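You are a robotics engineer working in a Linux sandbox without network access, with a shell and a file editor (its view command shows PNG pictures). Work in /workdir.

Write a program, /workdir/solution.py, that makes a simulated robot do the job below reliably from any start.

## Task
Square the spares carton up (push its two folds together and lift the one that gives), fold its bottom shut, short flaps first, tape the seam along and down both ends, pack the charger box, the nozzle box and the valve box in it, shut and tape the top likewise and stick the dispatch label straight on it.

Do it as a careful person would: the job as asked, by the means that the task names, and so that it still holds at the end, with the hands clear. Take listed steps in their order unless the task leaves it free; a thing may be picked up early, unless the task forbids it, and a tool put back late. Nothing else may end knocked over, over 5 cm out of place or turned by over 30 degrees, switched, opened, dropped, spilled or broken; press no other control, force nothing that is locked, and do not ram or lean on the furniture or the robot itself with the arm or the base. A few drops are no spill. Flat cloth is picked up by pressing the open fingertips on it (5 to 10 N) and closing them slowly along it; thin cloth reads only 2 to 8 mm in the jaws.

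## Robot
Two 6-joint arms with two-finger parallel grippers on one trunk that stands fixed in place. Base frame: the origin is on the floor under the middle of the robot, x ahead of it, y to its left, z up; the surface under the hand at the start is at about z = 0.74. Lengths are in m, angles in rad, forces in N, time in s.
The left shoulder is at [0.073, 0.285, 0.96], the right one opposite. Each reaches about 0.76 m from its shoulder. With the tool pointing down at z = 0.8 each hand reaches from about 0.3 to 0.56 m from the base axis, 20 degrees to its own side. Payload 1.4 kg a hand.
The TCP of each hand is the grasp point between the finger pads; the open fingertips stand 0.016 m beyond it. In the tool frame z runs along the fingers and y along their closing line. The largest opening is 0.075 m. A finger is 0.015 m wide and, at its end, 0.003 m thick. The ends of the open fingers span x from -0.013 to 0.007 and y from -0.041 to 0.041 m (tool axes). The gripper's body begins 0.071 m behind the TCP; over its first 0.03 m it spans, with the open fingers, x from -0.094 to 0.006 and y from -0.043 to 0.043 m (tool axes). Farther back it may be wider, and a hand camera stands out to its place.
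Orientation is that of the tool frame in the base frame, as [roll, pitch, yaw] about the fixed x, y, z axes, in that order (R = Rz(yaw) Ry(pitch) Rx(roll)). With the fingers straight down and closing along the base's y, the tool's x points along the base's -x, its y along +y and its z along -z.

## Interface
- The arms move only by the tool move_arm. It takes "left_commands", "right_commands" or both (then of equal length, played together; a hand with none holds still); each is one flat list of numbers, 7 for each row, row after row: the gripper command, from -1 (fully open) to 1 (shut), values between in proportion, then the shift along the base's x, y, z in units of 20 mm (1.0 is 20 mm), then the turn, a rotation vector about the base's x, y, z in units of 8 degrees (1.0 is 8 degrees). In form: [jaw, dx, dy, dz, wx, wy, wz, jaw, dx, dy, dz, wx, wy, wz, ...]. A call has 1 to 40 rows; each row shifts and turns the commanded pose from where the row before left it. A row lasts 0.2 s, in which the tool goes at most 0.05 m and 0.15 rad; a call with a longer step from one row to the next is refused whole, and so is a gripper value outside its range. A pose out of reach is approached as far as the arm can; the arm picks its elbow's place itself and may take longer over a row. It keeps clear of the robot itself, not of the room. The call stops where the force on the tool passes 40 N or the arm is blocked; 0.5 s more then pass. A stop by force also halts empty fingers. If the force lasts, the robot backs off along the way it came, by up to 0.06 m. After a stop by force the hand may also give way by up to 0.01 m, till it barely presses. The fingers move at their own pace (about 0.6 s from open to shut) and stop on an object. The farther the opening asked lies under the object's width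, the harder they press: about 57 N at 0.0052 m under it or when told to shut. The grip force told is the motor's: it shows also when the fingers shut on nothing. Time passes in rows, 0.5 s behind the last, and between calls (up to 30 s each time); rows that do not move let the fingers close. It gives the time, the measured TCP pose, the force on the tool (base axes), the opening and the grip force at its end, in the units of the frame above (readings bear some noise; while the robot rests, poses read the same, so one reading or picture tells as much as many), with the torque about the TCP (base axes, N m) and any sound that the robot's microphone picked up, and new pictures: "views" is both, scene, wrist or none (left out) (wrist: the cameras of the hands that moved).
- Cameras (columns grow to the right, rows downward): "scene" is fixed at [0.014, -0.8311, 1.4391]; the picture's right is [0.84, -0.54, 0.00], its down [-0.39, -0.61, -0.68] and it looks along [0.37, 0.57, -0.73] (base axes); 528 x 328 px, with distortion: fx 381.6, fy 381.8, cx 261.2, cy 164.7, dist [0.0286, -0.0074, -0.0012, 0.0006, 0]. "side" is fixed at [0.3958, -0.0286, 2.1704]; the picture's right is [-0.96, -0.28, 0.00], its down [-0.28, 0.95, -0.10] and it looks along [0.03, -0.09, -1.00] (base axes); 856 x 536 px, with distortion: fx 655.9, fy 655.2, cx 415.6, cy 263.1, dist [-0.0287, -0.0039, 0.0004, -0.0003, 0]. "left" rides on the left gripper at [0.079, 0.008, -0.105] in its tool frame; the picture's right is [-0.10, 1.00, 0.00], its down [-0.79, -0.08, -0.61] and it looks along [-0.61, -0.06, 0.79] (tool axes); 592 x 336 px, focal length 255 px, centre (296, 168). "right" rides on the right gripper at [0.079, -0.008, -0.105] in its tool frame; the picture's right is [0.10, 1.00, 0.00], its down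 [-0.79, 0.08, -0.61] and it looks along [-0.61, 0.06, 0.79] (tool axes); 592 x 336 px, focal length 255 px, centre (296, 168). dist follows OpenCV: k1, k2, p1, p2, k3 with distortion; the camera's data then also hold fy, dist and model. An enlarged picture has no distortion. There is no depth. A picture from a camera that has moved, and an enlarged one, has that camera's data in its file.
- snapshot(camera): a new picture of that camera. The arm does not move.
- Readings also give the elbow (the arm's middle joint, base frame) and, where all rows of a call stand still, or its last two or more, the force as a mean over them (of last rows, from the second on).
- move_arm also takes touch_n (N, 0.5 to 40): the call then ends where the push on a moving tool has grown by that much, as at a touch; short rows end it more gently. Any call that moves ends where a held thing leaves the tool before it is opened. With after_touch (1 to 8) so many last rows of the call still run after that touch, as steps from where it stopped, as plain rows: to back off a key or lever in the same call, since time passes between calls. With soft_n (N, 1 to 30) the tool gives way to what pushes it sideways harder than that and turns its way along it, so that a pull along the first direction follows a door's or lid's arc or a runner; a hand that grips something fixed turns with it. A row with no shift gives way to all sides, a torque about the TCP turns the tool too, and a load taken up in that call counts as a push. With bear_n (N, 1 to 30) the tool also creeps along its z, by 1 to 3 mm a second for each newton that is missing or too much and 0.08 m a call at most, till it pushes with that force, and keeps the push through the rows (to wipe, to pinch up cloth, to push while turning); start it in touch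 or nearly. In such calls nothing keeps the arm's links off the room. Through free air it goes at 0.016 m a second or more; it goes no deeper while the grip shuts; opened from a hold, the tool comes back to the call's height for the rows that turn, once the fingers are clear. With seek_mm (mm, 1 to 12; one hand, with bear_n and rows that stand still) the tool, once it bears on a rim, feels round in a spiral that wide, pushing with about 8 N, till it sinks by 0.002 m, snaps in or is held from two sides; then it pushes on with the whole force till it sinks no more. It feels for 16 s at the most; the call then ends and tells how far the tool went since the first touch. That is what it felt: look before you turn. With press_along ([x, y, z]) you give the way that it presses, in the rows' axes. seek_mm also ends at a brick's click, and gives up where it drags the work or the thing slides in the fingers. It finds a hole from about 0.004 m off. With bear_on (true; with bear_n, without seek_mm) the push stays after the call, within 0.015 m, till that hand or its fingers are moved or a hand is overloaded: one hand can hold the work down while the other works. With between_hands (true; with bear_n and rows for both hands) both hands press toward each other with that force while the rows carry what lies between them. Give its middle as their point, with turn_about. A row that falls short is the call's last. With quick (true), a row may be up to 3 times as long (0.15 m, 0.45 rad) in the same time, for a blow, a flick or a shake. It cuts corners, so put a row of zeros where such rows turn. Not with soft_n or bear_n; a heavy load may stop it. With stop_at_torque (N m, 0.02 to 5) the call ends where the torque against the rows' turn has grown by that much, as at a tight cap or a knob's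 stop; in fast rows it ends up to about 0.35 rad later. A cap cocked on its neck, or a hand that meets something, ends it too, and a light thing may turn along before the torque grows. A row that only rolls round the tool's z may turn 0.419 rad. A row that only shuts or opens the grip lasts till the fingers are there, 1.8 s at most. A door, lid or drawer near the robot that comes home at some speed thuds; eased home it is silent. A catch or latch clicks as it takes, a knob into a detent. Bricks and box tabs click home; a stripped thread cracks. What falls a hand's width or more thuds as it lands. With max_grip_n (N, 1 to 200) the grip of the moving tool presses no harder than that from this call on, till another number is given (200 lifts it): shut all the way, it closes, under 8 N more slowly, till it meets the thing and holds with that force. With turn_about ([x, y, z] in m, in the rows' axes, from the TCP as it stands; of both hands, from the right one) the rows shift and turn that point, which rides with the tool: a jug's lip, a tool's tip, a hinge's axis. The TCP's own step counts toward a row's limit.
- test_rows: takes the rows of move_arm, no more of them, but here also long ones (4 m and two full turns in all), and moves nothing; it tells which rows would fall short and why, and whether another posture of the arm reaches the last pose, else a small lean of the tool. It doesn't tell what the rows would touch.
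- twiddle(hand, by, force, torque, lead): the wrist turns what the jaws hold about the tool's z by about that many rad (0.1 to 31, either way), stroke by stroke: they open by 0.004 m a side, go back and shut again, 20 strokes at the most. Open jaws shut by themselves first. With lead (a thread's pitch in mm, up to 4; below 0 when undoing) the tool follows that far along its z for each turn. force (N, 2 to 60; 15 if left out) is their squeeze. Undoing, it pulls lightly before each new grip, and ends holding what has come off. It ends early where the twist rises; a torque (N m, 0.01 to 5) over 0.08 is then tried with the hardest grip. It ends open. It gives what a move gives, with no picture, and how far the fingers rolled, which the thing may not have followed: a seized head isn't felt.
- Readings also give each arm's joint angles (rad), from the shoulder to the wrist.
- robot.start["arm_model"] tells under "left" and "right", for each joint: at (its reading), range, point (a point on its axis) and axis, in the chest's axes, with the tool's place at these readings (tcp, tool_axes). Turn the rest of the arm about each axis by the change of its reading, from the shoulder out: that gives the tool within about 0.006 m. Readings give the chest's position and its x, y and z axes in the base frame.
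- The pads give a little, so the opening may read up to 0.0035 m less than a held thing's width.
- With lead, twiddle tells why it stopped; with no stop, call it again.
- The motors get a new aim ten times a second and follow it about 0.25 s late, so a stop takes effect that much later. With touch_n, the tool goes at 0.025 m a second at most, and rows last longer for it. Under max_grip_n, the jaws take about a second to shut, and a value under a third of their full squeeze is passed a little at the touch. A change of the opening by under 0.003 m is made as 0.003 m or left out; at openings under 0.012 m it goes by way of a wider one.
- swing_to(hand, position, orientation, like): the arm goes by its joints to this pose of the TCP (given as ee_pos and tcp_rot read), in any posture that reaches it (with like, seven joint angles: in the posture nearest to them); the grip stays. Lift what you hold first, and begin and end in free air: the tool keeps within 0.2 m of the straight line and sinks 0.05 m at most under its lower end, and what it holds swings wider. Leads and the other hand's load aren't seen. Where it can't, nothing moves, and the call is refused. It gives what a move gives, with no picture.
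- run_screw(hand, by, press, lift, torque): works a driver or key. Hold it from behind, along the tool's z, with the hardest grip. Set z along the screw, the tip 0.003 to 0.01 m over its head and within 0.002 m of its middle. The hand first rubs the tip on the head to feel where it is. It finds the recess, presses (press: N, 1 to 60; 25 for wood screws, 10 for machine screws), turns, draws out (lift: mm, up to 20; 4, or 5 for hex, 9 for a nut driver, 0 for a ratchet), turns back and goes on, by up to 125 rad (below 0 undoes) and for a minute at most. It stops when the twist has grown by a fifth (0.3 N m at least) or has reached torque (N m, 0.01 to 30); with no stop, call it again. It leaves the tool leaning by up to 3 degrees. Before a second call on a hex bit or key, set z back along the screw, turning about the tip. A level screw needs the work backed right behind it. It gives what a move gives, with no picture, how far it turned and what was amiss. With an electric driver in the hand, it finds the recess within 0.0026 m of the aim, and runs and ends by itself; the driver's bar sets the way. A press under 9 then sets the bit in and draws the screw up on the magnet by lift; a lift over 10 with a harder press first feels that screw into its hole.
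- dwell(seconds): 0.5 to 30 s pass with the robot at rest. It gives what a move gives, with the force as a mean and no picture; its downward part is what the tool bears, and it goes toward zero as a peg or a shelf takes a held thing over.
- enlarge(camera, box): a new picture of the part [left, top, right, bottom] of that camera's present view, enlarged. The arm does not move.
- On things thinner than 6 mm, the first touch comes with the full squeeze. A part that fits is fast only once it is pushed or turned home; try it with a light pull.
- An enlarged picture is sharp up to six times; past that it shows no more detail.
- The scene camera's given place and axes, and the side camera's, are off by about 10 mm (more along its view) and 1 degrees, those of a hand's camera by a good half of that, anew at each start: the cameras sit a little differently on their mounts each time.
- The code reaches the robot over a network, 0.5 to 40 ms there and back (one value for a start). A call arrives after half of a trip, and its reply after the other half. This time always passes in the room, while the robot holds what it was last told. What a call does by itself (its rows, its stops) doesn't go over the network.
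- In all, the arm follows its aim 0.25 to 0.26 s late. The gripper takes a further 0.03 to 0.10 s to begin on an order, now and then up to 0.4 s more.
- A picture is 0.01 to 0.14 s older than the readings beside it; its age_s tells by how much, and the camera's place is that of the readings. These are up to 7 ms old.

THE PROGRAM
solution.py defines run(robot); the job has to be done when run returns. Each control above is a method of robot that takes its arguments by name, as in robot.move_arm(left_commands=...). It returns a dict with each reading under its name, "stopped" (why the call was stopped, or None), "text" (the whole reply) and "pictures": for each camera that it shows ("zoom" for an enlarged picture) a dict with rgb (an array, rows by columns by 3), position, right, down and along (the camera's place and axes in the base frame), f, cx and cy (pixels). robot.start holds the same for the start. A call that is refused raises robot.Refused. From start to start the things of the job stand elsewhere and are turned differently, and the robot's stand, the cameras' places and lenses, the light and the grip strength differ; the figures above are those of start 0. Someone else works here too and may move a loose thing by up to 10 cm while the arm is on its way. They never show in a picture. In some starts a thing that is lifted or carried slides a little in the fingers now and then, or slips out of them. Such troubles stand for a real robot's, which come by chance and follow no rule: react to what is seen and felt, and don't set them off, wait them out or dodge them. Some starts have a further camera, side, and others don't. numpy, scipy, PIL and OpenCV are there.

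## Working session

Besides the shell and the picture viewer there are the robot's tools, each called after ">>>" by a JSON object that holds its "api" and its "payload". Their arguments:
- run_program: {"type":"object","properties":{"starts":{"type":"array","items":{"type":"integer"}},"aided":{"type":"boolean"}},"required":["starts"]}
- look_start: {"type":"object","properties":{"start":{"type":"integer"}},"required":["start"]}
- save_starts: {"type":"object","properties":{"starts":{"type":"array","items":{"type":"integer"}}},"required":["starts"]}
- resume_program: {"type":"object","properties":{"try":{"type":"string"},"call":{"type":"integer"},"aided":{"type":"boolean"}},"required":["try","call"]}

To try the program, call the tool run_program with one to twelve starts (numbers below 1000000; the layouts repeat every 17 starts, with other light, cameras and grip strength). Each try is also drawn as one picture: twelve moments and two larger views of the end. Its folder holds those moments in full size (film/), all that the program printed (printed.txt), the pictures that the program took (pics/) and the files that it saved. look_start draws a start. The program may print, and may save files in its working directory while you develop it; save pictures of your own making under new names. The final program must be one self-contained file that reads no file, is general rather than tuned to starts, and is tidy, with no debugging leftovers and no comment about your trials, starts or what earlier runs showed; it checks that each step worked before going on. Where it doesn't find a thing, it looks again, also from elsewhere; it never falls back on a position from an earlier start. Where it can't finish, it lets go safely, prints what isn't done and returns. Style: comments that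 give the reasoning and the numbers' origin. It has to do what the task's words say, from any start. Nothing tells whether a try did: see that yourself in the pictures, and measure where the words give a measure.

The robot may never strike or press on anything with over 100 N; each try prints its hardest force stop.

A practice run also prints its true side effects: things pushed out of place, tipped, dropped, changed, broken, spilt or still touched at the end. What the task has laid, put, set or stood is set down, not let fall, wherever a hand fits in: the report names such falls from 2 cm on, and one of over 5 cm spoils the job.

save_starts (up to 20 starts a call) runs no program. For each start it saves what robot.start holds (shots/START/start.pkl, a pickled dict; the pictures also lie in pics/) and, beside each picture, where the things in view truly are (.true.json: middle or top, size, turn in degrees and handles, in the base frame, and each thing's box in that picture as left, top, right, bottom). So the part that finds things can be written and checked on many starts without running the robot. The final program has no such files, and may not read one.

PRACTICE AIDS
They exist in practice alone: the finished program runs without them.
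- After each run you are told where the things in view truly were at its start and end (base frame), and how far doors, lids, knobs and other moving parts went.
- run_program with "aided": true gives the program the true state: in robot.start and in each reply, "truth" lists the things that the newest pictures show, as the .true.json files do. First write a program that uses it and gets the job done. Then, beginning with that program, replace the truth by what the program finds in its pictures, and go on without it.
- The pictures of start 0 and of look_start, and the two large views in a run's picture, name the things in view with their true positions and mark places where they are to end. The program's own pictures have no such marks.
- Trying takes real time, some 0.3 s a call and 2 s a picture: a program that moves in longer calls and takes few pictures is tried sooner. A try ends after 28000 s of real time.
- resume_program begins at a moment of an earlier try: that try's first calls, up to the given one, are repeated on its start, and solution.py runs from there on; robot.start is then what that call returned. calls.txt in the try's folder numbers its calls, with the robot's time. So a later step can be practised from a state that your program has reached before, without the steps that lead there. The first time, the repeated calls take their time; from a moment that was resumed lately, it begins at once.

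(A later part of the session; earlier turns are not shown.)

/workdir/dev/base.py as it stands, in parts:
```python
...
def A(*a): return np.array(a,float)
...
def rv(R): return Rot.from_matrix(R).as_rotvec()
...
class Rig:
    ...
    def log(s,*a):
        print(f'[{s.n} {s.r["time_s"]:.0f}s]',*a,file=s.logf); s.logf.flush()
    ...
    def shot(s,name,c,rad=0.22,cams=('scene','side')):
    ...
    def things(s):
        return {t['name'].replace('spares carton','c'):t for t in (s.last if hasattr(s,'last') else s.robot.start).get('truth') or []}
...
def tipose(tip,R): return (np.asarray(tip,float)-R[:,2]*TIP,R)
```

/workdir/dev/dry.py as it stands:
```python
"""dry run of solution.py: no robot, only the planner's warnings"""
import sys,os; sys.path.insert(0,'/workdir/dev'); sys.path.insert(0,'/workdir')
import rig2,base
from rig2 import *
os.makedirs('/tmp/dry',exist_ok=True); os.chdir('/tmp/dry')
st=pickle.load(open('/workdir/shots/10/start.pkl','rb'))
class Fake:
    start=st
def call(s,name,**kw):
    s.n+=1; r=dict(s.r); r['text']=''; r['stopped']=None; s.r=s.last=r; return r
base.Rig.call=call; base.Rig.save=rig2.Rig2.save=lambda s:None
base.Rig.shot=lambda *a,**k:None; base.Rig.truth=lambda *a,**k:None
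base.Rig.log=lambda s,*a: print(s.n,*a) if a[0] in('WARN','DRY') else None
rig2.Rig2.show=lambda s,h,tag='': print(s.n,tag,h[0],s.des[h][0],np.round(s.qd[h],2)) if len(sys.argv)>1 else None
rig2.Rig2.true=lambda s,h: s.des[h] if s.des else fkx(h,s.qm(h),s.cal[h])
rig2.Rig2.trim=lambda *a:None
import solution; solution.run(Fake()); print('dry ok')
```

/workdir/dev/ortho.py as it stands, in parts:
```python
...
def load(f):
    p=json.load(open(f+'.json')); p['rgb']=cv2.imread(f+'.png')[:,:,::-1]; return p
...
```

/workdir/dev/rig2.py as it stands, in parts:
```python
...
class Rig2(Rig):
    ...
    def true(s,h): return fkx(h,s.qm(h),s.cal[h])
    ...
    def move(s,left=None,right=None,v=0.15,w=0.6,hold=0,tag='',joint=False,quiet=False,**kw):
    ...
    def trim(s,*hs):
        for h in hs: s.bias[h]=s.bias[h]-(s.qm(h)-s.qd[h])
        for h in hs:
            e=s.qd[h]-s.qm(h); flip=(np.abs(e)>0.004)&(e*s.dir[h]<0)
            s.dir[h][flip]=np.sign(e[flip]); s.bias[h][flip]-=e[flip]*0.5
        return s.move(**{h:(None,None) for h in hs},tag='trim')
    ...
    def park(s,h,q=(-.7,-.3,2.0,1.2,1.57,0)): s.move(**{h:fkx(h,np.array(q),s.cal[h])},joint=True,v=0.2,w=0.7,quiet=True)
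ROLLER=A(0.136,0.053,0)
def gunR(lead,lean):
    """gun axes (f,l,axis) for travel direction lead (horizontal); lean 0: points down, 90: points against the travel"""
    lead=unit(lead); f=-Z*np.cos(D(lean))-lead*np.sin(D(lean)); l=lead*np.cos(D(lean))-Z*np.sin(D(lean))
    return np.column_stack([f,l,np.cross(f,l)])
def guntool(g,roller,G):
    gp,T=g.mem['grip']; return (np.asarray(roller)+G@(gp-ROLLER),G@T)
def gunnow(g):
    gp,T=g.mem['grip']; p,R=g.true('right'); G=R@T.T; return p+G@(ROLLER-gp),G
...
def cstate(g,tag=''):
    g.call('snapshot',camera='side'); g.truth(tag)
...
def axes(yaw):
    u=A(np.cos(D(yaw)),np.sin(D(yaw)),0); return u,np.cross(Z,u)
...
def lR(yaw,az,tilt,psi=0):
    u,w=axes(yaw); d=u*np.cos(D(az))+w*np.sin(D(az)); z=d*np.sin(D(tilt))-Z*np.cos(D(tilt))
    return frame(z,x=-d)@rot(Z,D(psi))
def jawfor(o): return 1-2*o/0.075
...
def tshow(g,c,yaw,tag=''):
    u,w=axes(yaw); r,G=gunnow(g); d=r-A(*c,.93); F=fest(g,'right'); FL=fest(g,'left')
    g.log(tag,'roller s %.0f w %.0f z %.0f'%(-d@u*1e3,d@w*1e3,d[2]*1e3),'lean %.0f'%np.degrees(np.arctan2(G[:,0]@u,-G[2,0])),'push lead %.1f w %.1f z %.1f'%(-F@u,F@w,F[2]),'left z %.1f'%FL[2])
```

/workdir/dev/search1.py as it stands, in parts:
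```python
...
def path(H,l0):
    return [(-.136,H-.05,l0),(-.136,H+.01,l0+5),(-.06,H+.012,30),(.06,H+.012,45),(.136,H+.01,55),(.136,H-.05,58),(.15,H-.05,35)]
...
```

View /workdir/pics/s31.png

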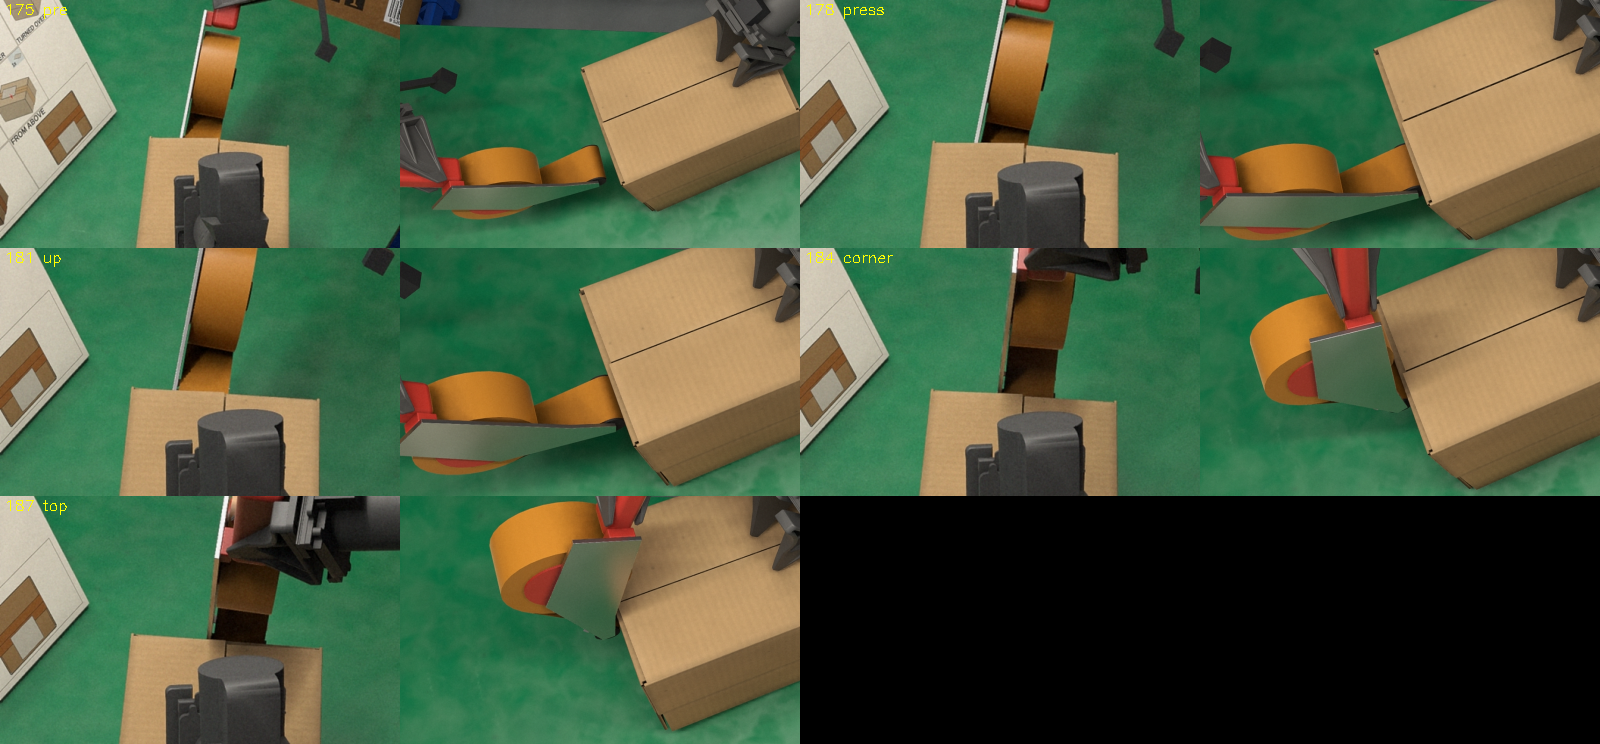

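```bash
cd /workdir; cat runs/031_start10/truth_175.json | python3 -c "
import json,sys
T=json.load(sys.stdin)
for k,v in T.items(): print(k,{a:b for a,b in v.items() if a not in ('box','name')})"; cat runs/031_start10/printed.txt | tail -30; tail -30 runs/031_start10/calls.txt | cut -c1-150
```

```text
c {'centre': [0.352, -0.237, 0.876], 'size': [0.24, 0.101, 0.004], 'yaw': -63.0, 'tilt': 90, 'foot_top_z': [0.826, 0.927]}
charger box {'centre': [0.581, 0.213, 0.76], 'size': [0.105, 0.055, 0.04], 'yaw': -68.0, 'tilt': 0, 'foot_top_z': [0.74, 0.78]}
c inside {'top': [0.43, -0.198, 0.921], 'size': [0.228, 0.158], 'yaw': -63.0}
nozzle box {'centre': [0.454, 0.089, 0.756], 'size': [0.085, 0.045, 0.032], 'yaw': -167.0, 'tilt': 0, 'foot_top_z': [0.74, 0.772]}
valve box {'centre': [0.403, 0.227, 0.758], 'size': [0.05, 0.07, 0.036], 'yaw': -20.0, 'tilt': 0, 'foot_top_z': [0.74, 0.776]}
dispatch label {'centre': [0.58, 0.07, 0.815], 'size': [0.076, 0.114, 0.0], 'yaw': -90.0, 'tilt': 0, 'foot_top_z': [0.814, 0.816]}
c left bottom flap {'centre': [0.395, -0.129, 0.924], 'handles': [[0.435, -0.148, 0.924]], 'moves': 'turns', 'axis': [0.9, 0.44, 0.0], 'pivot': [0.376, -0.09, 0.923], 'now': 89.6, 'shut_open': [90.0, 0.0]}
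red tape gun {'centre': [0.567, -0.454, 0.942], 'size': [0.307, 0.125, 0.058], 'yaw': 105.0, 'tilt': 96, 'foot_top_z': [0.783, 1.101], 'handles': [[0.577, -0.501, 1.024]]}
c back bottom flap {'centre': [0.47, -0.18, 0.93], 'handles': [[0.457, -0.23, 0.933]], 'moves': 'turns', 'axis': [0.45, -0.89, 0.0], 'pivot': [0.509, -0.161, 0.927], 'now': 86.0, 'shut_open': [90.0, 0.0]}
c front bottom flap {'centre': [0.391, -0.217, 0.93], 'handles': [[0.405, -0.167, 0.932]], 'moves': 'turns', 'axis': [-0.45, 0.89, 0.0], 'pivot': [0.352, -0.237, 0.927], 'now': 86.5, 'shut_open': [90.0, 0.0]}
c left wall {'centre': [0.376, -0.09, 0.876], 'moves': 'turns', 'axis': [0.0, 0.0, 1.0], 'pivot': [0.453, -0.054, 0.876], 'now': 89.3, 'shut_open': [90.0, 0.0]}
c back wall {'centre': [0.509, -0.161, 0.876], 'moves': 'turns', 'axis': [0.0, 0.0, 1.0], 'pivot': [0.561, -0.269, 0.876], 'now': 90.7, 'shut_open': [90.0, 0.0]}
c right bottom flap {'centre': [0.466, -0.269, 0.924], 'handles': [[0.426, -0.25, 0.924]], 'moves': 'turns', 'axis': [-0.9, -0.44, 0.0], 'pivot': [0.485, -0.308, 0.923], 'now': 89.5, 'shut_open': [90.0, 0.0]}
c left top flap {'centre': [0.377, -0.091, 0.787], 'handles': [[0.377, -0.091, 0.752]], 'moves': 'turns', 'axis': [-0.9, -0.44, 0.0], 'pivot': [0.376, -0.09, 0.83], 'now': 1.2, 'shut_open': [90.0, 0.0]}
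c back top flap {'centre': [0.507, -0.162, 0.783], 'handles': [[0.505, -0.162, 0.748]], 'moves': 'turns', 'axis': [-0.45, 0.89, 0.0], 'pivot': [0.509, -0.161, 0.826], 'now': 2.6, 'shut_open': [90.0, 0.0]}
c right wall {'centre': [0.485, -0.308, 0.876], 'moves': 'turns', 'axis': [0.0, 0.0, 1.0], 'pivot': [0.408, -0.343, 0.876], 'now': 89.3, 'shut_open': [90.0, 0.0]}
158 200.1 s move_arm
159 200.1 s enlarge
160 200.2 s enlarge
161 201.2 s move_arm
162 201.2 s snapshot
163 203.7 s move_arm
164 204.5 s swing_to
165 209.8 s move_arm
166 210.9 s move_arm
167 212.1 s move_arm
168 214.2 s move_arm
169 216.5 s move_arm
170 217.7 s move_arm
171 223.8 s move_arm
172 225.3 s move_arm
173 226.0 s move_arm
174 226.0 s enlarge
175 226.0 s enlarge
176 228.4 s move_arm
177 228.4 s enlarge
178 228.4 s enlarge
179 230.8 s move_arm
180 230.8 s enlarge
181 230.8 s enlarge
182 238.4 s move_arm
183 238.4 s enlarge
184 238.4 s enlarge
185 242.1 s move_arm
186 242.1 s enlarge
187 242.2 s enlarge
```

View /workdir/pics/gun.png

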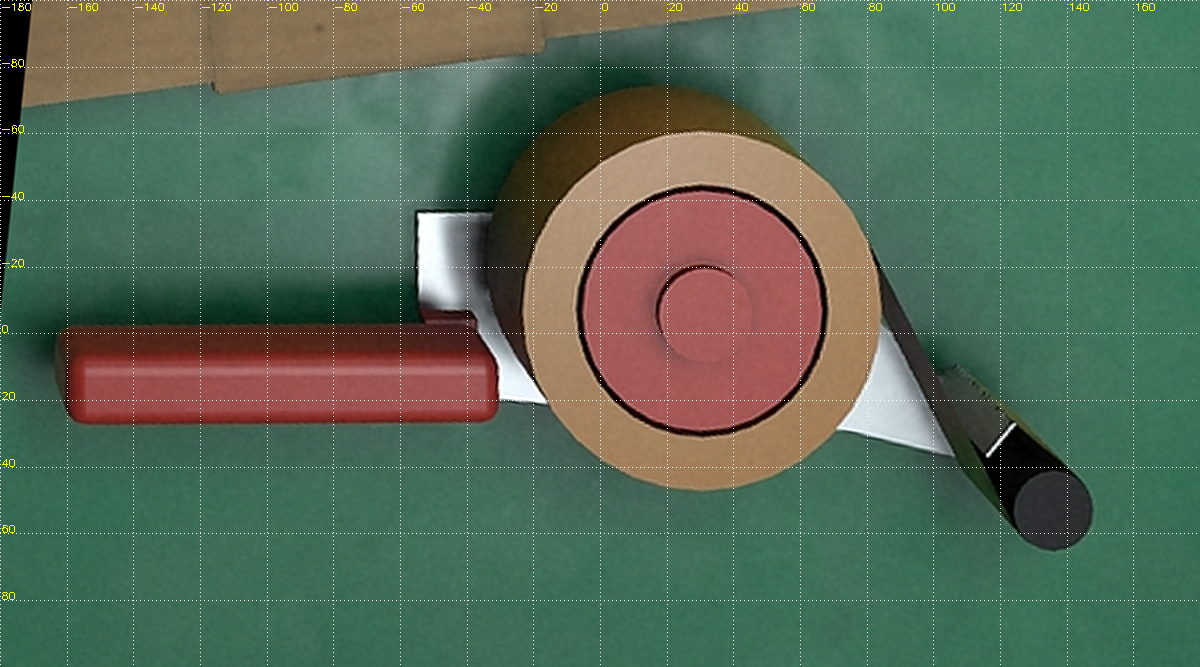

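```bash
cd /workdir; python3 - <<'E'
import json,glob,numpy as np
for s in (0,1,2,3,10):
    for f in glob.glob(f'shots/{s}/pics/*side.true.json')+glob.glob(f'shots/{s}/*side.true.json'):
        T=json.load(open(f)); T=T if isinstance(T,list) else T.get('things',T)
        for t in T:
            if t['name']=='red tape gun':
                a=np.radians(t['yaw']); f_=np.array([np.cos(a),np.sin(a),0]); l=np.cross([0,0,-1],f_); d=np.array(t['handles'][0])-t['centre']
                print(s,t['centre'],t['yaw'],d@f_,d@l,d[2])
E
cat >> dev/rig2.py <<'E'
def gunfit(g,G0=None):
    from scipy.optimize import least_squares
    t=g.things().get('red tape gun')
    if t is None: return None
    if G0 is None: G0=gunnow(g)[1]
    c=np.array(t['centre']); d=np.array(t['handles'][0])-c
    def res(x):
        G=Rot.from_rotvec(x).as_matrix()@G0; hz=np.hypot(G[0,0],G[1,0])
        return np.r_[(G@A(-.0935,.0175,0)-d)/.0005,(np.degrees(np.arccos(-G[2,2]))-t['tilt'])/.3,((np.degrees(np.arctan2(G[1,0],G[0,0]))-t['yaw']+180)%360-180)/.3*hz]
    r=least_squares(res,np.zeros(3)); return c,Rot.from_rotvec(r.x).as_matrix()@G0,r.cost
def regrip(g):
    o=gunfit(g)
    if o is None: g.log('no gun'); return
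    c,G,cost=o; p,R=g.true('right'); T0=g.mem['grip'][1]; gp=G.T@(p-c); T=G.T@R
    g.log('regrip gp',gp*1e3,'turn',np.round(np.degrees(rv(T@T0.T)),1),'cost %.1f'%cost)
    g.mem['grip']=(gp,T); g.fpt['right']=T.T@(ROLLER-gp)
E
python3 - <<'E'
import sys; sys.path.insert(0,'/workdir/dev')
from rig2 import *
for run,n in(('031',175),('031',178),('031',181),('031',184),('031',187),('032',180),('032',191),('032',200)):
    st=pickle.load(open(f'/workdir/runs/{run}_start10/state_{n}.pkl','rb'))
    T=json.load(open(f'/workdir/runs/{run}_start10/truth_{n}.json'))
    class G_: pass
    g=G_(); g.mem=st['mem']; g.things=lambda:T; g.true=lambda h: st['des'][h]; g.log=print; g.fpt={}
    regrip(g)
E
```

```text
10 [0.479, -0.576, 0.769] 10.0 -0.09337827988109519 0.0170439680370461 0.0
regrip gp [-53.511  23.602   3.869] turn [ 0.1  7.7 -0.2] cost 0.1
regrip gp [-52.169  23.667   4.968] turn [-0.   7.9 -0.7] cost 0.3
regrip gp [-57.149  18.649   5.789] turn [ 1.2  7.7 -1.1] cost 0.0
regrip gp [-83.96   18.889  12.161] turn [-1.4  1.6 -1.4] cost 1.1
regrip gp [-88.348  43.573  13.921] turn [-4.5 -0.2  6. ] cost 0.2
regrip gp [-58.114  20.184   7.264] turn [-1.2 -6.2 -1.2] cost 1.0
regrip gp [-63.308   7.338   8.559] turn [-1.4 -7.3 -4. ] cost 0.5
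regrip gp [-49.823  10.016   8.683] turn [ 2.2 -5.9 -3.4] cost 0.6
```

```bash
cd /workdir; cat > solution.py <<'E'
import sys; sys.path.insert(0,'/workdir/dev')
from rig2 import *
def run(robot):
    g=Rig2(robot,10,'/workdir/runs/032_start10/state_180.pkl')
    c=A(.431,-.199); yaw=-63.5; hz=.928; u,w=axes(yaw); lead=-u; top=A(*c,.93)
    def P(s,dz,lam,F=None): return (*guntool(g,top+lead*s+Z*dz,gunR(lead,lam)),1,np.zeros(3) if F is None else F)
    def Lh(du,F,up=0): return (*tipose(top+u*du+Z*(0.006+up),lR(yaw,8,50)),jawfor(0.04),-Z*F)
    def sh(n,s=-.08): g.shot(n,top+lead*s,.11); tshow(g,c,yaw,n)
    def st(n): cstate(g); regrip(g); tshow(g,c,yaw,n)
    st('start')
    g.move(right=P(-.15,-0.05,-30),v=0.08,quiet=True); g.trim('right'); st('pre')
    g.move(right=P(-.15,-0.05,-30),v=0.08,quiet=True)
    g.move(right=[P(-.138,-.05,-30),P(-.1355,-.05,-30,lead*5)],v=0.03,hold=3,quiet=True); st('press')
    g.move(right=P(-.1355,-.03,-30,lead*4+Z*3),v=0.02,quiet=True); st('up')
    g.move(right=P(-.1355,-.01,-30,lead*4+Z*3),v=0.02,quiet=True); st('up')
    g.move(right=P(-.1355,.03,-25,Z*3),v=0.02,quiet=True); st('up'); sh('above')
    g.move(right=P(-.1355,.06,-20,Z*3),v=0.02,quiet=True); st('up'); sh('above')
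E
python3 dev/dry.py
```

```text
dry ok
```

>>> {"api": "resume_program", "payload": {"try": "032_start10", "call": 180, "aided": true}}

```text
start 10: the program ran to its end; ended at 246 s after 19 calls; force stops 0; side effects: spares carton back bottom is still touched; spares carton front bottom is still touched; spares gun is still touched; picture: runs/033_start10/film.png
truly, at the start (base frame, m): spares carton middle [0.445, -0.135, 0.742], turned -90.0 degrees; charger box middle [0.581, 0.213, 0.76], turned -68.0 degrees; spares carton inside top [0.4, -0.135, 0.828], turned -90.0 degrees; nozzle box middle [0.454, 0.089, 0.756], turned -167.0 degrees; valve box middle [0.403, 0.227, 0.758], turned -20.0 degrees; dispatch label middle [0.58, 0.07, 0.815], turned -90.0 degrees; spares carton front bottom flap middle [0.351, -0.135, 0.742], turned to 0.0 degrees (shut 90.0, open 0.0); spares carton left bottom flap middle [0.355, -0.1, 0.749], turned to 0.0 degrees (shut 90.0, open 0.0); spares carton back bottom flap middle [0.351, -0.305, 0.752], turned to 0.0 degrees (shut 90.0, open 0.0); spares carton left wall middle [0.445, -0.1, 0.749], turned to 2.0 degrees (shut 90.0, open 0.0); spares carton back wall middle [0.445, -0.305, 0.752], turned to 178.0 degrees (shut 90.0, open 0.0); spares carton front top flap middle [0.539, -0.135, 0.742], turned to 0.0 degrees (shut 90.0, open 0.0); spares carton left top flap middle [0.535, -0.1, 0.749], turned to 0.0 degrees (shut 90.0, open 0.0); spares carton back top flap middle [0.539, -0.305, 0.752], turned to 0.0 degrees (shut 90.0, open 0.0); label feeder middle [0.606, 0.07, 0.777], turned -90.0 degrees; red tape gun middle [0.479, -0.576, 0.769], turned 10.0 degrees
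truly, at the end (base frame, m): spares carton middle [0.352, -0.236, 0.876], turned -64.0 degrees; charger box middle [0.581, 0.213, 0.76], turned -68.0 degrees; spares carton inside top [0.429, -0.198, 0.921], turned -64.0 degrees; nozzle box middle [0.454, 0.089, 0.756], turned -167.0 degrees; valve box middle [0.403, 0.227, 0.758], turned -20.0 degrees; dispatch label middle [0.58, 0.07, 0.815], turned -90.0 degrees; spares carton back bottom flap middle [0.469, -0.179, 0.927], turned to 90.0 degrees (shut 90.0, open 0.0); spares carton front bottom flap middle [0.39, -0.217, 0.927], turned to 89.6 degrees (shut 90.0, open 0.0); spares carton right bottom flap middle [0.465, -0.268, 0.923], turned to 89.8 degrees (shut 90.0, open 0.0); red tape gun middle [0.541, -0.403, 1.13], turned 102.0 degrees; spares carton left bottom flap middle [0.395, -0.128, 0.923], turned to 89.8 degrees (shut 90.0, open 0.0); spares carton back wall middle [0.508, -0.16, 0.876], turned to 90.4 degrees (shut 90.0, open 0.0); spares carton right wall middle [0.484, -0.307, 0.876], turned to 89.6 degrees (shut 90.0, open 0.0); spares carton left wall middle [0.376, -0.089, 0.876], turned to 89.6 degrees (shut 90.0, open 0.0); spares carton back top flap middle [0.506, -0.161, 0.783], turned to 2.3 degrees (shut 90.0, open 0.0); spares carton right top flap middle [0.484, -0.307, 0.787], turned to -0.1 degrees (shut 90.0, open 0.0)
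truly, parts that move: spares carton front bottom flap turns from 90 (shut) to 0 (open) degrees: 0 at the start, 0 to 89.6 on the way, 89.6 at the end; spares carton left bottom flap turns from 90 (shut) to 0 (open) degrees: 0 at the start, 0 to 89.8 on the way, 89.8 at the end; spares carton back bottom flap turns from 90 (shut) to 0 (open) degrees: 0 at the start, 0 to 90 on the way, 90 at the end; spares carton left wall turns from 90 (shut) to 0 (open) degrees: 2 at the start, 2 to 89.6 on the way, 89.6 at the end; spares carton back wall turns from 90 (shut) to 0 (open) degrees: 178 at the start, 90.4 to 178 on the way, 90.4 at the end; spares carton front top flap turns from 90 (shut) to 0 (open) degrees: 0 at the start, 0 to 0 on the way, 0 at the end; spares carton left top flap turns from 90 (shut) to 0 (open) degrees: 0 at the start, 0 to 1.2 on the way, 1.2 at the end; spares carton back top flap turns from 90 (shut) to 0 (open) degrees: 0 at the start, 0 to 2.6 on the way, 2.3 at the end
```

```bash
cd /workdir; dev/l 2 200
```

```text
/workdir/runs/033_start10 2
[181 232s] T  c:[0.353, -0.237, 0.876] y-64 t90 bbf:88.8 fbf:88.5 rbf:89.7 red tape gun:[0.544, -0.447, 0.971] y129 t84 lbf:89.7 bw:90.4 rw:89.6 lw:89.6 btf:2.4 rtf:-0.1 ltf:1.2
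[181 232s] regrip gp [-57.822  22.403   4.594] turn [-1.  -5.6 -1.3] cost 1.3
[181 232s] start roller s -158 w -24 z -48 lean -31 push lead -0.3 w 1.3 z 1.0 left z -10.4
[183 234s] trim r [ 0.562 -0.443  1.044] err [ 5 -1 11] deg [-0.9 -2.6 -0.2] F [ 6 -4 -3] w21.7 q [-0.57  0.48  1.48  0.13  0.46 -0.01]
[184 234s] T  c:[0.353, -0.237, 0.876] y-64 t90 bbf:89.2 fbf:88.8 rbf:89.7 red tape gun:[0.557, -0.439, 0.981] y113 t92 lbf:89.7 bw:90.4 rw:89.6 lw:89.6 btf:2.4 rtf:-0.1 ltf:1.2
[184 234s] regrip gp [-57.836  24.171   5.034] turn [ 0.4 -0.1 -0. ] cost 0.2
[184 234s] pre roller s -160 w 9 z -44 lean -28 push lead 0.8 w -2.9 z -2.5 left z -10.3
[186 236s] TEXT ['heard: rip']
[187 236s] T  c:[0.353, -0.237, 0.876] y-64 t90 bbf:89.6 fbf:89.2 rbf:89.7 red tape gun:[0.547, -0.419, 0.983] y114 t92 lbf:89.7 bw:90.4 rw:89.6 lw:89.6 btf:2.4 rtf:-0.1 ltf:1.2
[187 236s] regrip gp [-55.407  24.448   5.144] turn [1.  0.2 0.7] cost 0.3
[187 236s] press roller s -136 w 7 z -39 lean -30 push lead 4.9 w -3.2 z -2.5 left z -10.4
[188 238s] TEXT ['heard: rip']
[189 238s] T  c:[0.353, -0.237, 0.876] y-64 t90 bbf:90.0 fbf:89.5 rbf:89.7 red tape gun:[0.547, -0.419, 1.01] y112 t92 lbf:89.7 bw:90.4 rw:89.6 lw:89.6 btf:2.3 rtf:-0.1 ltf:1.2
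[189 238s] regrip gp [-55.551  25.767   5.051] turn [-1.6 -0.1 -0.2] cost 0.4
[189 238s] up roller s -136 w 10 z -12 lean -30 push lead 4.7 w -3.3 z -1.7 left z -10.3
[190 240s] TEXT ['heard: rip']
[191 240s] T  c:[0.352, -0.236, 0.876] y-64 t90 bbf:90.0 fbf:89.6 rbf:89.8 red tape gun:[0.529, -0.391, 1.036] y117 t93 lbf:89.8 bw:90.4 rw:89.6 lw:89.6 btf:2.3 rtf:-0.1 ltf:1.2
[191 240s] regrip gp [-55.592  24.338   4.864] turn [ 1.   0.1 -0.6] cost 0.9
[191 240s] up roller s -92 w -4 z 28 lean -37 push lead 2.3 w -1.7 z -2.4 left z -10.3
[193 243s] T  c:[0.352, -0.236, 0.876] y-64 t90 bbf:90.0 fbf:89.6 rbf:89.8 red tape gun:[0.544, -0.411, 1.083] y109 t94 lbf:89.8 bw:90.4 rw:89.6 lw:89.6 btf:2.3 rtf:-0.1 ltf:1.2
[193 243s] regrip gp [-58.025  25.095   4.609] turn [ 0.7 -0.4  0.2] cost 0.2
[193 243s] up roller s -138 w 10 z 49 lean -23 push lead 1.1 w -2.3 z -3.1 left z -10.3
[195 243s] T above c:[0.352, -0.236, 0.876] y-64 t90 bbf:90.0 fbf:89.6 rbf:89.8 red tape gun:[0.544, -0.411, 1.083] y109 t94 lbf:89.8 bw:90.4 rw:89.6 lw:89.6 btf:2.3 rtf:-0.1 ltf:1.2
[195 243s] above roller s -138 w 10 z 49 lean -23 push lead 1.1 w -2.3 z -3.1 left z -10.3
[197 246s] T  c:[0.352, -0.236, 0.876] y-64 t90 bbf:90.0 fbf:89.6 rbf:89.8 red tape gun:[0.541, -0.403, 1.129] y103 t94 lbf:89.8 bw:90.4 rw:89.6 lw:89.6 btf:2.3 rtf:-0.1 ltf:1.2
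[197 246s] regrip gp [-58.562  25.184   3.833] turn [-1.9 -0.1 -0.1] cost 0.1
[197 246s] up roller s -140 w 17 z 85 lean -17 push lead 0.8 w -2.5 z -3.1 left z -10.3
[199 246s] T above c:[0.352, -0.236, 0.876] y-64 t90 bbf:90.0 fbf:89.6 rbf:89.8 red tape gun:[0.541, -0.403, 1.13] y102 t94 lbf:89.8 bw:90.4 rw:89.6 lw:89.6 btf:2.3 rtf:-0.1 ltf:1.2
[199 246s] above roller s -140 w 17 z 85 lean -17 push lead 0.8 w -2.5 z -3.1 left z -10.3
```

View /workdir/pics/sheet.png

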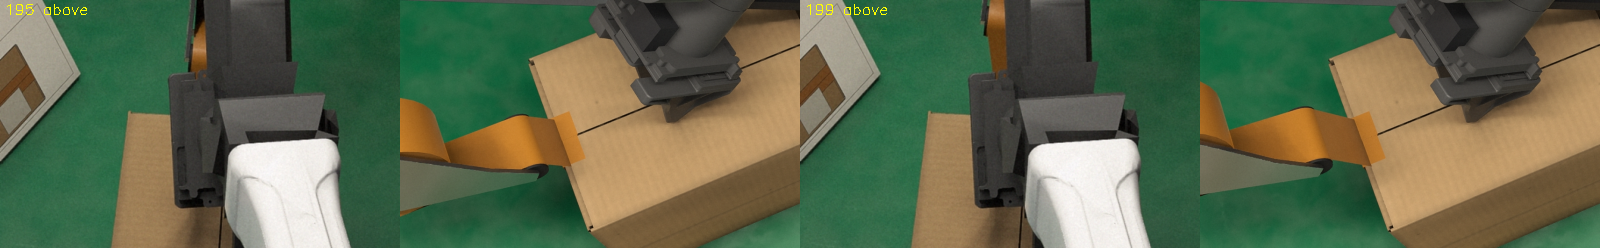

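```bash
cd /workdir
cat > solution.py <<'E'
import sys; sys.path.insert(0,'/workdir/dev')
from rig2 import *
def run(robot):
    g=Rig2(robot,10,'/workdir/runs/033_start10/state_199.pkl')
    c=A(.430,-.198); yaw=-64; hz=.928; u,w=axes(yaw); lead=-u; top=A(*c,.93)
    g.bias['right']*=0
    def P(s,dz,lam,F=None): return (*guntool(g,top+lead*s+Z*dz,gunR(lead,lam)),1,np.zeros(3) if F is None else F)
    def Lh(du,F,up=0): return (*tipose(top+u*du+Z*(0.006+up),lR(yaw,8,50)),jawfor(0.04),-Z*F)
    def sh(n,s=0): g.shot(n,top+lead*s,.13); tshow(g,c,yaw,n)
    def st(n): cstate(g); tshow(g,c,yaw,n)
    g.move(left=[Lh(.04,1,.008),Lh(-.08,1,.008),Lh(-.08,7)],v=0.05,quiet=True); st('left')
    g.move(right=[P(-.08,.04,-10),P(-.06,.02,-10)],v=0.04,quiet=True); sh('span')
    g.move(right=[P(-.06,.012,-10,-Z*6),P(0,.012,-10,-Z*6+lead)],v=0.04,quiet=True); sh('roll')
    g.move(left=[Lh(-.08,0,.02),Lh(-.25,0,.05)],v=0.1,quiet=True); g.park('left'); st('away')
    g.move(right=P(.08,.012,40,-Z*6+lead),v=0.04,w=.4,quiet=True); sh('roll2',.05)
    g.move(right=P(.115,.012,60,-Z*3+lead),v=0.04,w=.4,quiet=True); st('edge')
    g.move(right=[P(.13,.014,62),P(.15,.005,64),P(.15,-.02,66)],v=0.03,w=.4,quiet=True); sh('beyond',.1)
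    g.move(right=[P(.1355,-.025,66,-lead*2),P(.1355,-.06,66,-lead*3)],v=0.03,w=.4,quiet=True); sh('wall',.1)
    for lam in (50,40,30):
        g.move(right=P(.1355+(.008 if lam<45 else 0),-.065,lam,-lead*3-Z*2),v=0.03,w=.3,quiet=True); sh('cut%d'%lam,.1)
E
python3 dev/dry.py
```

```text
dry ok
```

>>> {"api": "resume_program", "payload": {"try": "033_start10", "call": 199, "aided": true}}

```text
start 10: the program ran to its end; ended at 284 s after 31 calls; force stops 0; side effects: spares gun is still touched; picture: runs/034_start10/film.png
truly, at the start (base frame, m): spares carton middle [0.445, -0.135, 0.742], turned -90.0 degrees; charger box middle [0.581, 0.213, 0.76], turned -68.0 degrees; spares carton inside top [0.4, -0.135, 0.828], turned -90.0 degrees; nozzle box middle [0.454, 0.089, 0.756], turned -167.0 degrees; valve box middle [0.403, 0.227, 0.758], turned -20.0 degrees; dispatch label middle [0.58, 0.07, 0.815], turned -90.0 degrees; spares carton front bottom flap middle [0.351, -0.135, 0.742], turned to 0.0 degrees (shut 90.0, open 0.0); spares carton left bottom flap middle [0.355, -0.1, 0.749], turned to 0.0 degrees (shut 90.0, open 0.0); spares carton back bottom flap middle [0.351, -0.305, 0.752], turned to 0.0 degrees (shut 90.0, open 0.0); spares carton left wall middle [0.445, -0.1, 0.749], turned to 2.0 degrees (shut 90.0, open 0.0); spares carton back wall middle [0.445, -0.305, 0.752], turned to 178.0 degrees (shut 90.0, open 0.0); spares carton front top flap middle [0.539, -0.135, 0.742], turned to 0.0 degrees (shut 90.0, open 0.0); spares carton left top flap middle [0.535, -0.1, 0.749], turned to 0.0 degrees (shut 90.0, open 0.0); spares carton back top flap middle [0.539, -0.305, 0.752], turned to 0.0 degrees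 (shut 90.0, open 0.0); label feeder middle [0.606, 0.07, 0.777], turned -90.0 degrees; red tape gun middle [0.479, -0.576, 0.769], turned 10.0 degrees
truly, at the end (base frame, m): spares carton middle [0.35, -0.237, 0.876], turned -64.0 degrees; charger box middle [0.581, 0.213, 0.76], turned -68.0 degrees; spares carton inside top [0.428, -0.199, 0.921], turned -64.0 degrees; nozzle box middle [0.454, 0.089, 0.756], turned -167.0 degrees; valve box middle [0.403, 0.227, 0.758], turned -20.0 degrees; dispatch label middle [0.58, 0.07, 0.815], turned -90.0 degrees; red tape gun middle [0.382, -0.137, 1.058], turned -74.0 degrees; spares carton left bottom flap middle [0.393, -0.128, 0.923], turned to 90.0 degrees (shut 90.0, open 0.0); spares carton left wall middle [0.374, -0.09, 0.876], turned to 89.6 degrees (shut 90.0, open 0.0); spares carton front bottom flap middle [0.389, -0.218, 0.927], turned to 90.2 degrees (shut 90.0, open 0.0); spares carton back bottom flap middle [0.467, -0.18, 0.927], turned to 90.3 degrees (shut 90.0, open 0.0); spares carton back wall middle [0.506, -0.161, 0.876], turned to 90.4 degrees (shut 90.0, open 0.0); spares carton right bottom flap middle [0.463, -0.269, 0.923], turned to 90.0 degrees (shut 90.0, open 0.0); spares carton left top flap middle [0.374, -0.09, 0.787], turned to 1.2 degrees (shut 90.0, open 0.0); spares carton right wall middle [0.482, -0.308, 0.876], turned to 89.6 degrees (shut 90.0, open 0.0); spares carton back top flap middle [0.505, -0.161, 0.783], turned to 0.9 degrees (shut 90.0, open 0.0)
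truly, parts that move: spares carton front bottom flap turns from 90 (shut) to 0 (open) degrees: 0 at the start, 0 to 90.2 on the way, 90.2 at the end; spares carton left bottom flap turns from 90 (shut) to 0 (open) degrees: 0 at the start, 0 to 90.1 on the way, 90 at the end; spares carton back bottom flap turns from 90 (shut) to 0 (open) degrees: 0 at the start, 0 to 90.3 on the way, 90.3 at the end; spares carton left wall turns from 90 (shut) to 0 (open) degrees: 2 at the start, 2 to 89.6 on the way, 89.6 at the end; spares carton back wall turns from 90 (shut) to 0 (open) degrees: 178 at the start, 90.4 to 178 on the way, 90.4 at the end; spares carton front top flap turns from 90 (shut) to 0 (open) degrees: 0 at the start, 0 to 1.8 on the way, 1.5 at the end; spares carton left top flap turns from 90 (shut) to 0 (open) degrees: 0 at the start, 0 to 1.2 on the way, 1.2 at the end; spares carton back top flap turns from 90 (shut) to 0 (open) degrees: 0 at the start, 0 to 2.9 on the way, 0.9 at the end
```

```bash
cd /workdir; dev/l 2 200
```

```text
/workdir/runs/034_start10 8
[201 250s] T  c:[0.352, -0.236, 0.876] y-64 t90 lbf:90.0 lw:89.6 fbf:90.2 bbf:90.3 red tape gun:[0.542, -0.386, 1.085] y110 t92 bw:90.4 ltf:1.2 rbf:90.0 btf:2.3 rw:89.6
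[201 250s] left roller s -142 w 17 z 86 lean -17 push lead 0.3 w -0.6 z 0.3 left z -6.5
[204 254s] T span c:[0.352, -0.236, 0.876] y-64 t90 lbf:90.0 lw:89.6 fbf:90.2 bbf:90.3 red tape gun:[0.508, -0.307, 1.077] y76 t95 bw:90.4 ltf:1.2 rbf:90.0 btf:2.3 rw:89.6
[204 254s] span roller s -73 w 25 z 61 lean -6 push lead 0.4 w 1.0 z -7.0 left z -6.3
[207 256s] T roll c:[0.353, -0.236, 0.876] y-64 t90 lbf:90.0 lw:89.6 fbf:90.2 bbf:90.3 red tape gun:[0.493, -0.256, 1.079] y54 t98 bw:90.4 ltf:1.2 rbf:90.0 btf:2.9 rw:89.6
[207 256s] roll roller s -22 w 37 z 59 lean -5 push lead 1.2 w -0.2 z -11.2 left z -6.4
[210 262s] T  c:[0.353, -0.236, 0.876] y-64 t90 red tape gun:[0.493, -0.255, 1.079] y56 t98 rbf:90.0 bbf:90.3 fbf:90.2 lbf:90.0 rw:89.6 bw:90.4 lw:89.6 rtf:-0.0 btf:2.9
[210 262s] away roller s -21 w 37 z 59 lean -5 push lead 1.1 w -0.6 z -10.9 left z 9.3
[213 269s] T roll2 c:[0.35, -0.237, 0.876] y-64 t90 red tape gun:[0.402, -0.088, 1.081] y-58 t94 lbf:90.0 lw:89.6 bbf:90.3 fbf:90.2 bw:90.4 rbf:90.0 ltf:1.2 rw:89.6 btf:0.8
[213 269s] roll2 roller s 91 w 24 z 44 lean 39 push lead 0.5 w -0.4 z -11.4 left z 8.2
[214 272s] TEXT ['heard: rip']
[215 272s] T  c:[0.35, -0.237, 0.876] y-64 t90 red tape gun:[0.362, -0.042, 1.048] y-65 t88 lbf:90.0 lw:89.6 bbf:90.3 fbf:90.2 ltf:1.2 bw:90.4 rbf:90.0 btf:0.7
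[215 272s] edge roller s 109 w -2 z 29 lean 62 push lead 0.1 w 0.5 z -6.3 left z 8.0
[216 276s] TEXT ['heard: rip']
[218 276s] T beyond c:[0.35, -0.237, 0.876] y-64 t90 red tape gun:[0.342, -0.01, 1.027] y-67 t88 lw:89.6 lbf:90.0 ltf:1.2 bbf:90.3 fbf:90.2 bw:90.4 rbf:90.0 btf:0.7
[218 276s] beyond roller s 132 w -10 z 20 lean 72 push lead -0.5 w 0.2 z -5.9 left z 8.0
[219 278s] TEXT ['heard: rip']
[221 278s] T wall c:[0.35, -0.237, 0.876] y-64 t90 red tape gun:[0.346, -0.038, 1.004] y-70 t85 lw:89.6 lbf:90.0 ltf:1.2 fbf:90.2 bbf:90.3 bw:90.4 btf:0.7 rbf:90.0
[221 278s] wall roller s 92 w -26 z 11 lean 82 push lead -1.2 w -0.7 z -8.4 left z 7.7
[224 281s] T cut50 c:[0.35, -0.237, 0.876] y-64 t90 red tape gun:[0.358, -0.085, 1.027] y-73 t85 lbf:90.0 lw:89.6 fbf:90.2 bbf:90.3 ltf:1.2 bw:90.4 rbf:90.0 btf:0.7 rw:89.6
[224 281s] cut50 roller s 61 w -35 z 13 lean 70 push lead -1.9 w 0.3 z -13.6 left z 7.6
[227 282s] T cut40 c:[0.35, -0.237, 0.876] y-64 t90 red tape gun:[0.367, -0.108, 1.042] y-74 t85 lbf:90.0 lw:89.6 fbf:90.2 bbf:90.3 ltf:1.2 bw:90.4 rbf:90.0 btf:0.7 rw:89.6
[227 282s] cut40 roller s 50 w -33 z 16 lean 62 push lead -1.3 w 0.6 z -16.5 left z 7.5
[230 284s] T cut30 c:[0.35, -0.237, 0.876] y-64 t90 red tape gun:[0.382, -0.137, 1.058] y-74 t86 lbf:90.0 lw:89.6 fbf:90.2 bbf:90.3 bw:90.4 rbf:90.0 ltf:1.2 rw:89.6 btf:0.9
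[230 284s] cut30 roller s 37 w -25 z 19 lean 51 push lead -0.6 w 3.1 z -19.7 left z 7.4
```

View /workdir/pics/sheet.png

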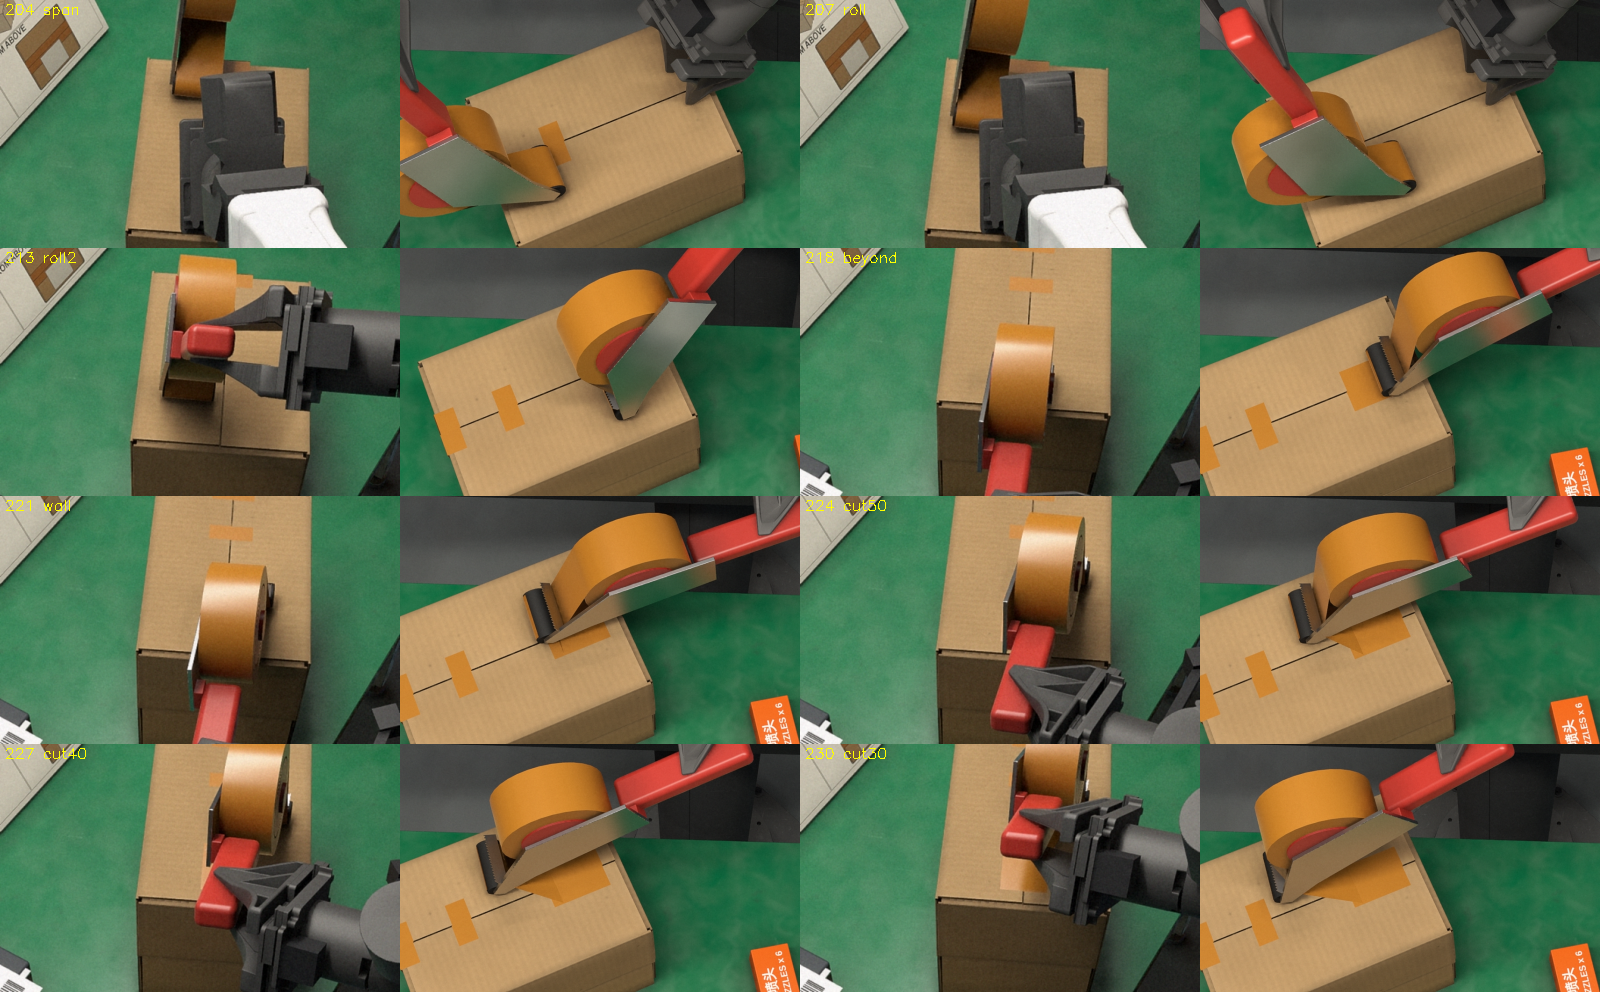

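```bash
cd /workdir; cat > solution.py <<'E'
import sys; sys.path.insert(0,'/workdir/dev')
from rig2 import *
def run(robot):
    g=Rig2(robot,10,'/workdir/runs/033_start10/state_199.pkl')
    c=A(.430,-.198); yaw=-64; hz=.928; u,w=axes(yaw); lead=-u; top=A(*c,.93)
    def Lh(du,F,up=0): return (*tipose(top+u*du+Z*(0.006+up),lR(yaw,8,50)),jawfor(0.04),-Z*F)
    def st(n): cstate(g); regrip(g); g.log(n,g.r['right_grip_force'],g.r['right_gripper_width'])
    st('start'); g.call('dwell',seconds=2); st('dwell')
    g.move(left=[Lh(.04,1,.008)],v=0.05,quiet=True); st('left')
    g.move(left=[Lh(-.08,1,.008),Lh(-.08,7)],v=0.05,quiet=True); st('left')
    g.shot('hand',top,.15,cams=('side','right','left'))
    g.move(right=(g.des['right'][0]+Z*.02,None)); st('right')
    g.call('dwell',seconds=10); st('dwell')
E

```

```text
(no output)
```

>>> {"api": "resume_program", "payload": {"try": "033_start10", "call": 199, "aided": true}}

```text
start 10: the program ran to its end; ended at 265 s after 14 calls; force stops 0; side effects: spares carton back bottom is still touched; spares carton front bottom is still touched; spares gun is still touched; picture: runs/035_start10/film.png
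truly, at the start (base frame, m): spares carton middle [0.445, -0.135, 0.742], turned -90.0 degrees; charger box middle [0.581, 0.213, 0.76], turned -68.0 degrees; spares carton inside top [0.4, -0.135, 0.828], turned -90.0 degrees; nozzle box middle [0.454, 0.089, 0.756], turned -167.0 degrees; valve box middle [0.403, 0.227, 0.758], turned -20.0 degrees; dispatch label middle [0.58, 0.07, 0.815], turned -90.0 degrees; spares carton front bottom flap middle [0.351, -0.135, 0.742], turned to 0.0 degrees (shut 90.0, open 0.0); spares carton left bottom flap middle [0.355, -0.1, 0.749], turned to 0.0 degrees (shut 90.0, open 0.0); spares carton back bottom flap middle [0.351, -0.305, 0.752], turned to 0.0 degrees (shut 90.0, open 0.0); spares carton left wall middle [0.445, -0.1, 0.749], turned to 2.0 degrees (shut 90.0, open 0.0); spares carton back wall middle [0.445, -0.305, 0.752], turned to 178.0 degrees (shut 90.0, open 0.0); spares carton front top flap middle [0.539, -0.135, 0.742], turned to 0.0 degrees (shut 90.0, open 0.0); spares carton left top flap middle [0.535, -0.1, 0.749], turned to 0.0 degrees (shut 90.0, open 0.0); spares carton back top flap middle [0.539, -0.305, 0.752], turned to 0.0 degrees (shut 90.0, open 0.0); label feeder middle [0.606, 0.07, 0.777], turned -90.0 degrees; red tape gun middle [0.479, -0.576, 0.769], turned 10.0 degrees
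truly, at the end (base frame, m): spares carton middle [0.352, -0.236, 0.876], turned -64.0 degrees; charger box middle [0.581, 0.213, 0.76], turned -68.0 degrees; spares carton inside top [0.429, -0.198, 0.921], turned -64.0 degrees; nozzle box middle [0.454, 0.089, 0.756], turned -167.0 degrees; valve box middle [0.403, 0.227, 0.758], turned -20.0 degrees; dispatch label middle [0.58, 0.07, 0.815], turned -90.0 degrees; spares carton left bottom flap middle [0.395, -0.127, 0.923], turned to 90.0 degrees (shut 90.0, open 0.0); spares carton left wall middle [0.376, -0.089, 0.876], turned to 89.6 degrees (shut 90.0, open 0.0); spares carton front bottom flap middle [0.39, -0.217, 0.927], turned to 90.2 degrees (shut 90.0, open 0.0); spares carton back bottom flap middle [0.469, -0.179, 0.927], turned to 90.3 degrees (shut 90.0, open 0.0); red tape gun middle [0.541, -0.385, 1.114], turned 107.0 degrees; spares carton back wall middle [0.508, -0.16, 0.876], turned to 90.4 degrees (shut 90.0, open 0.0); spares carton left top flap middle [0.376, -0.089, 0.787], turned to 1.2 degrees (shut 90.0, open 0.0); spares carton right bottom flap middle [0.465, -0.268, 0.923], turned to 90.0 degrees (shut 90.0, open 0.0); spares carton back top flap middle [0.506, -0.161, 0.783], turned to 2.3 degrees (shut 90.0, open 0.0); spares carton right wall middle [0.484, -0.307, 0.876], turned to 89.6 degrees (shut 90.0, open 0.0)
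truly, parts that move: spares carton front bottom flap turns from 90 (shut) to 0 (open) degrees: 0 at the start, 0 to 90.2 on the way, 90.2 at the end; spares carton left bottom flap turns from 90 (shut) to 0 (open) degrees: 0 at the start, 0 to 90 on the way, 90 at the end; spares carton back bottom flap turns from 90 (shut) to 0 (open) degrees: 0 at the start, 0 to 90.3 on the way, 90.3 at the end; spares carton left wall turns from 90 (shut) to 0 (open) degrees: 2 at the start, 2 to 89.6 on the way, 89.6 at the end; spares carton back wall turns from 90 (shut) to 0 (open) degrees: 178 at the start, 90.4 to 178 on the way, 90.4 at the end; spares carton front top flap turns from 90 (shut) to 0 (open) degrees: 0 at the start, 0 to 0 on the way, 0 at the end; spares carton left top flap turns from 90 (shut) to 0 (open) degrees: 0 at the start, 0 to 1.2 on the way, 1.2 at the end; spares carton back top flap turns from 90 (shut) to 0 (open) degrees: 0 at the start, 0 to 2.3 on the way, 2.3 at the end
```

```bash
cd /workdir; dev/l 1 130 | grep -v ' T '
```

```text
/workdir/runs/035_start10 1
[200 246s] regrip gp [-106.258   25.313   -5.897] turn [ 0.4 -1.8 -0.3] cost 0.9
[200 246s] start 50.3 0.0217
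[202 248s] regrip gp [-105.831   24.824   -5.401] turn [-0.1 -0.   0.3] cost 0.5
[202 248s] dwell 49.3 0.0217
[204 250s] regrip gp [-106.093   24.999   -5.35 ] turn [ 0.  0. -0.] cost 0.5
[204 250s] left 50.2 0.0217
[206 253s] regrip gp [-105.629   25.044   -5.282] turn [ 0.  -0.1 -0.1] cost 0.5
[206 253s] left 50.2 0.0217
[210 254s]  r [ 0.533 -0.394  1.223] err [-4  7 41] deg [-1.8 -6.9  0.6] F [-4  3 -8] w21.7 q [-0.49  0.28  1.1   0.54  0.58 -0.05
[211 254s] regrip gp [-105.028   24.704   -5.752] turn [ 0.4  0.1 -0.1] cost 0.5
[211 254s] right 50.3 0.0217
[213 265s] regrip gp [-105.197   24.617   -5.302] turn [ 1.1 -0.   0.4] cost 0.7
[213 265s] dwell 50.2 0.0217
```

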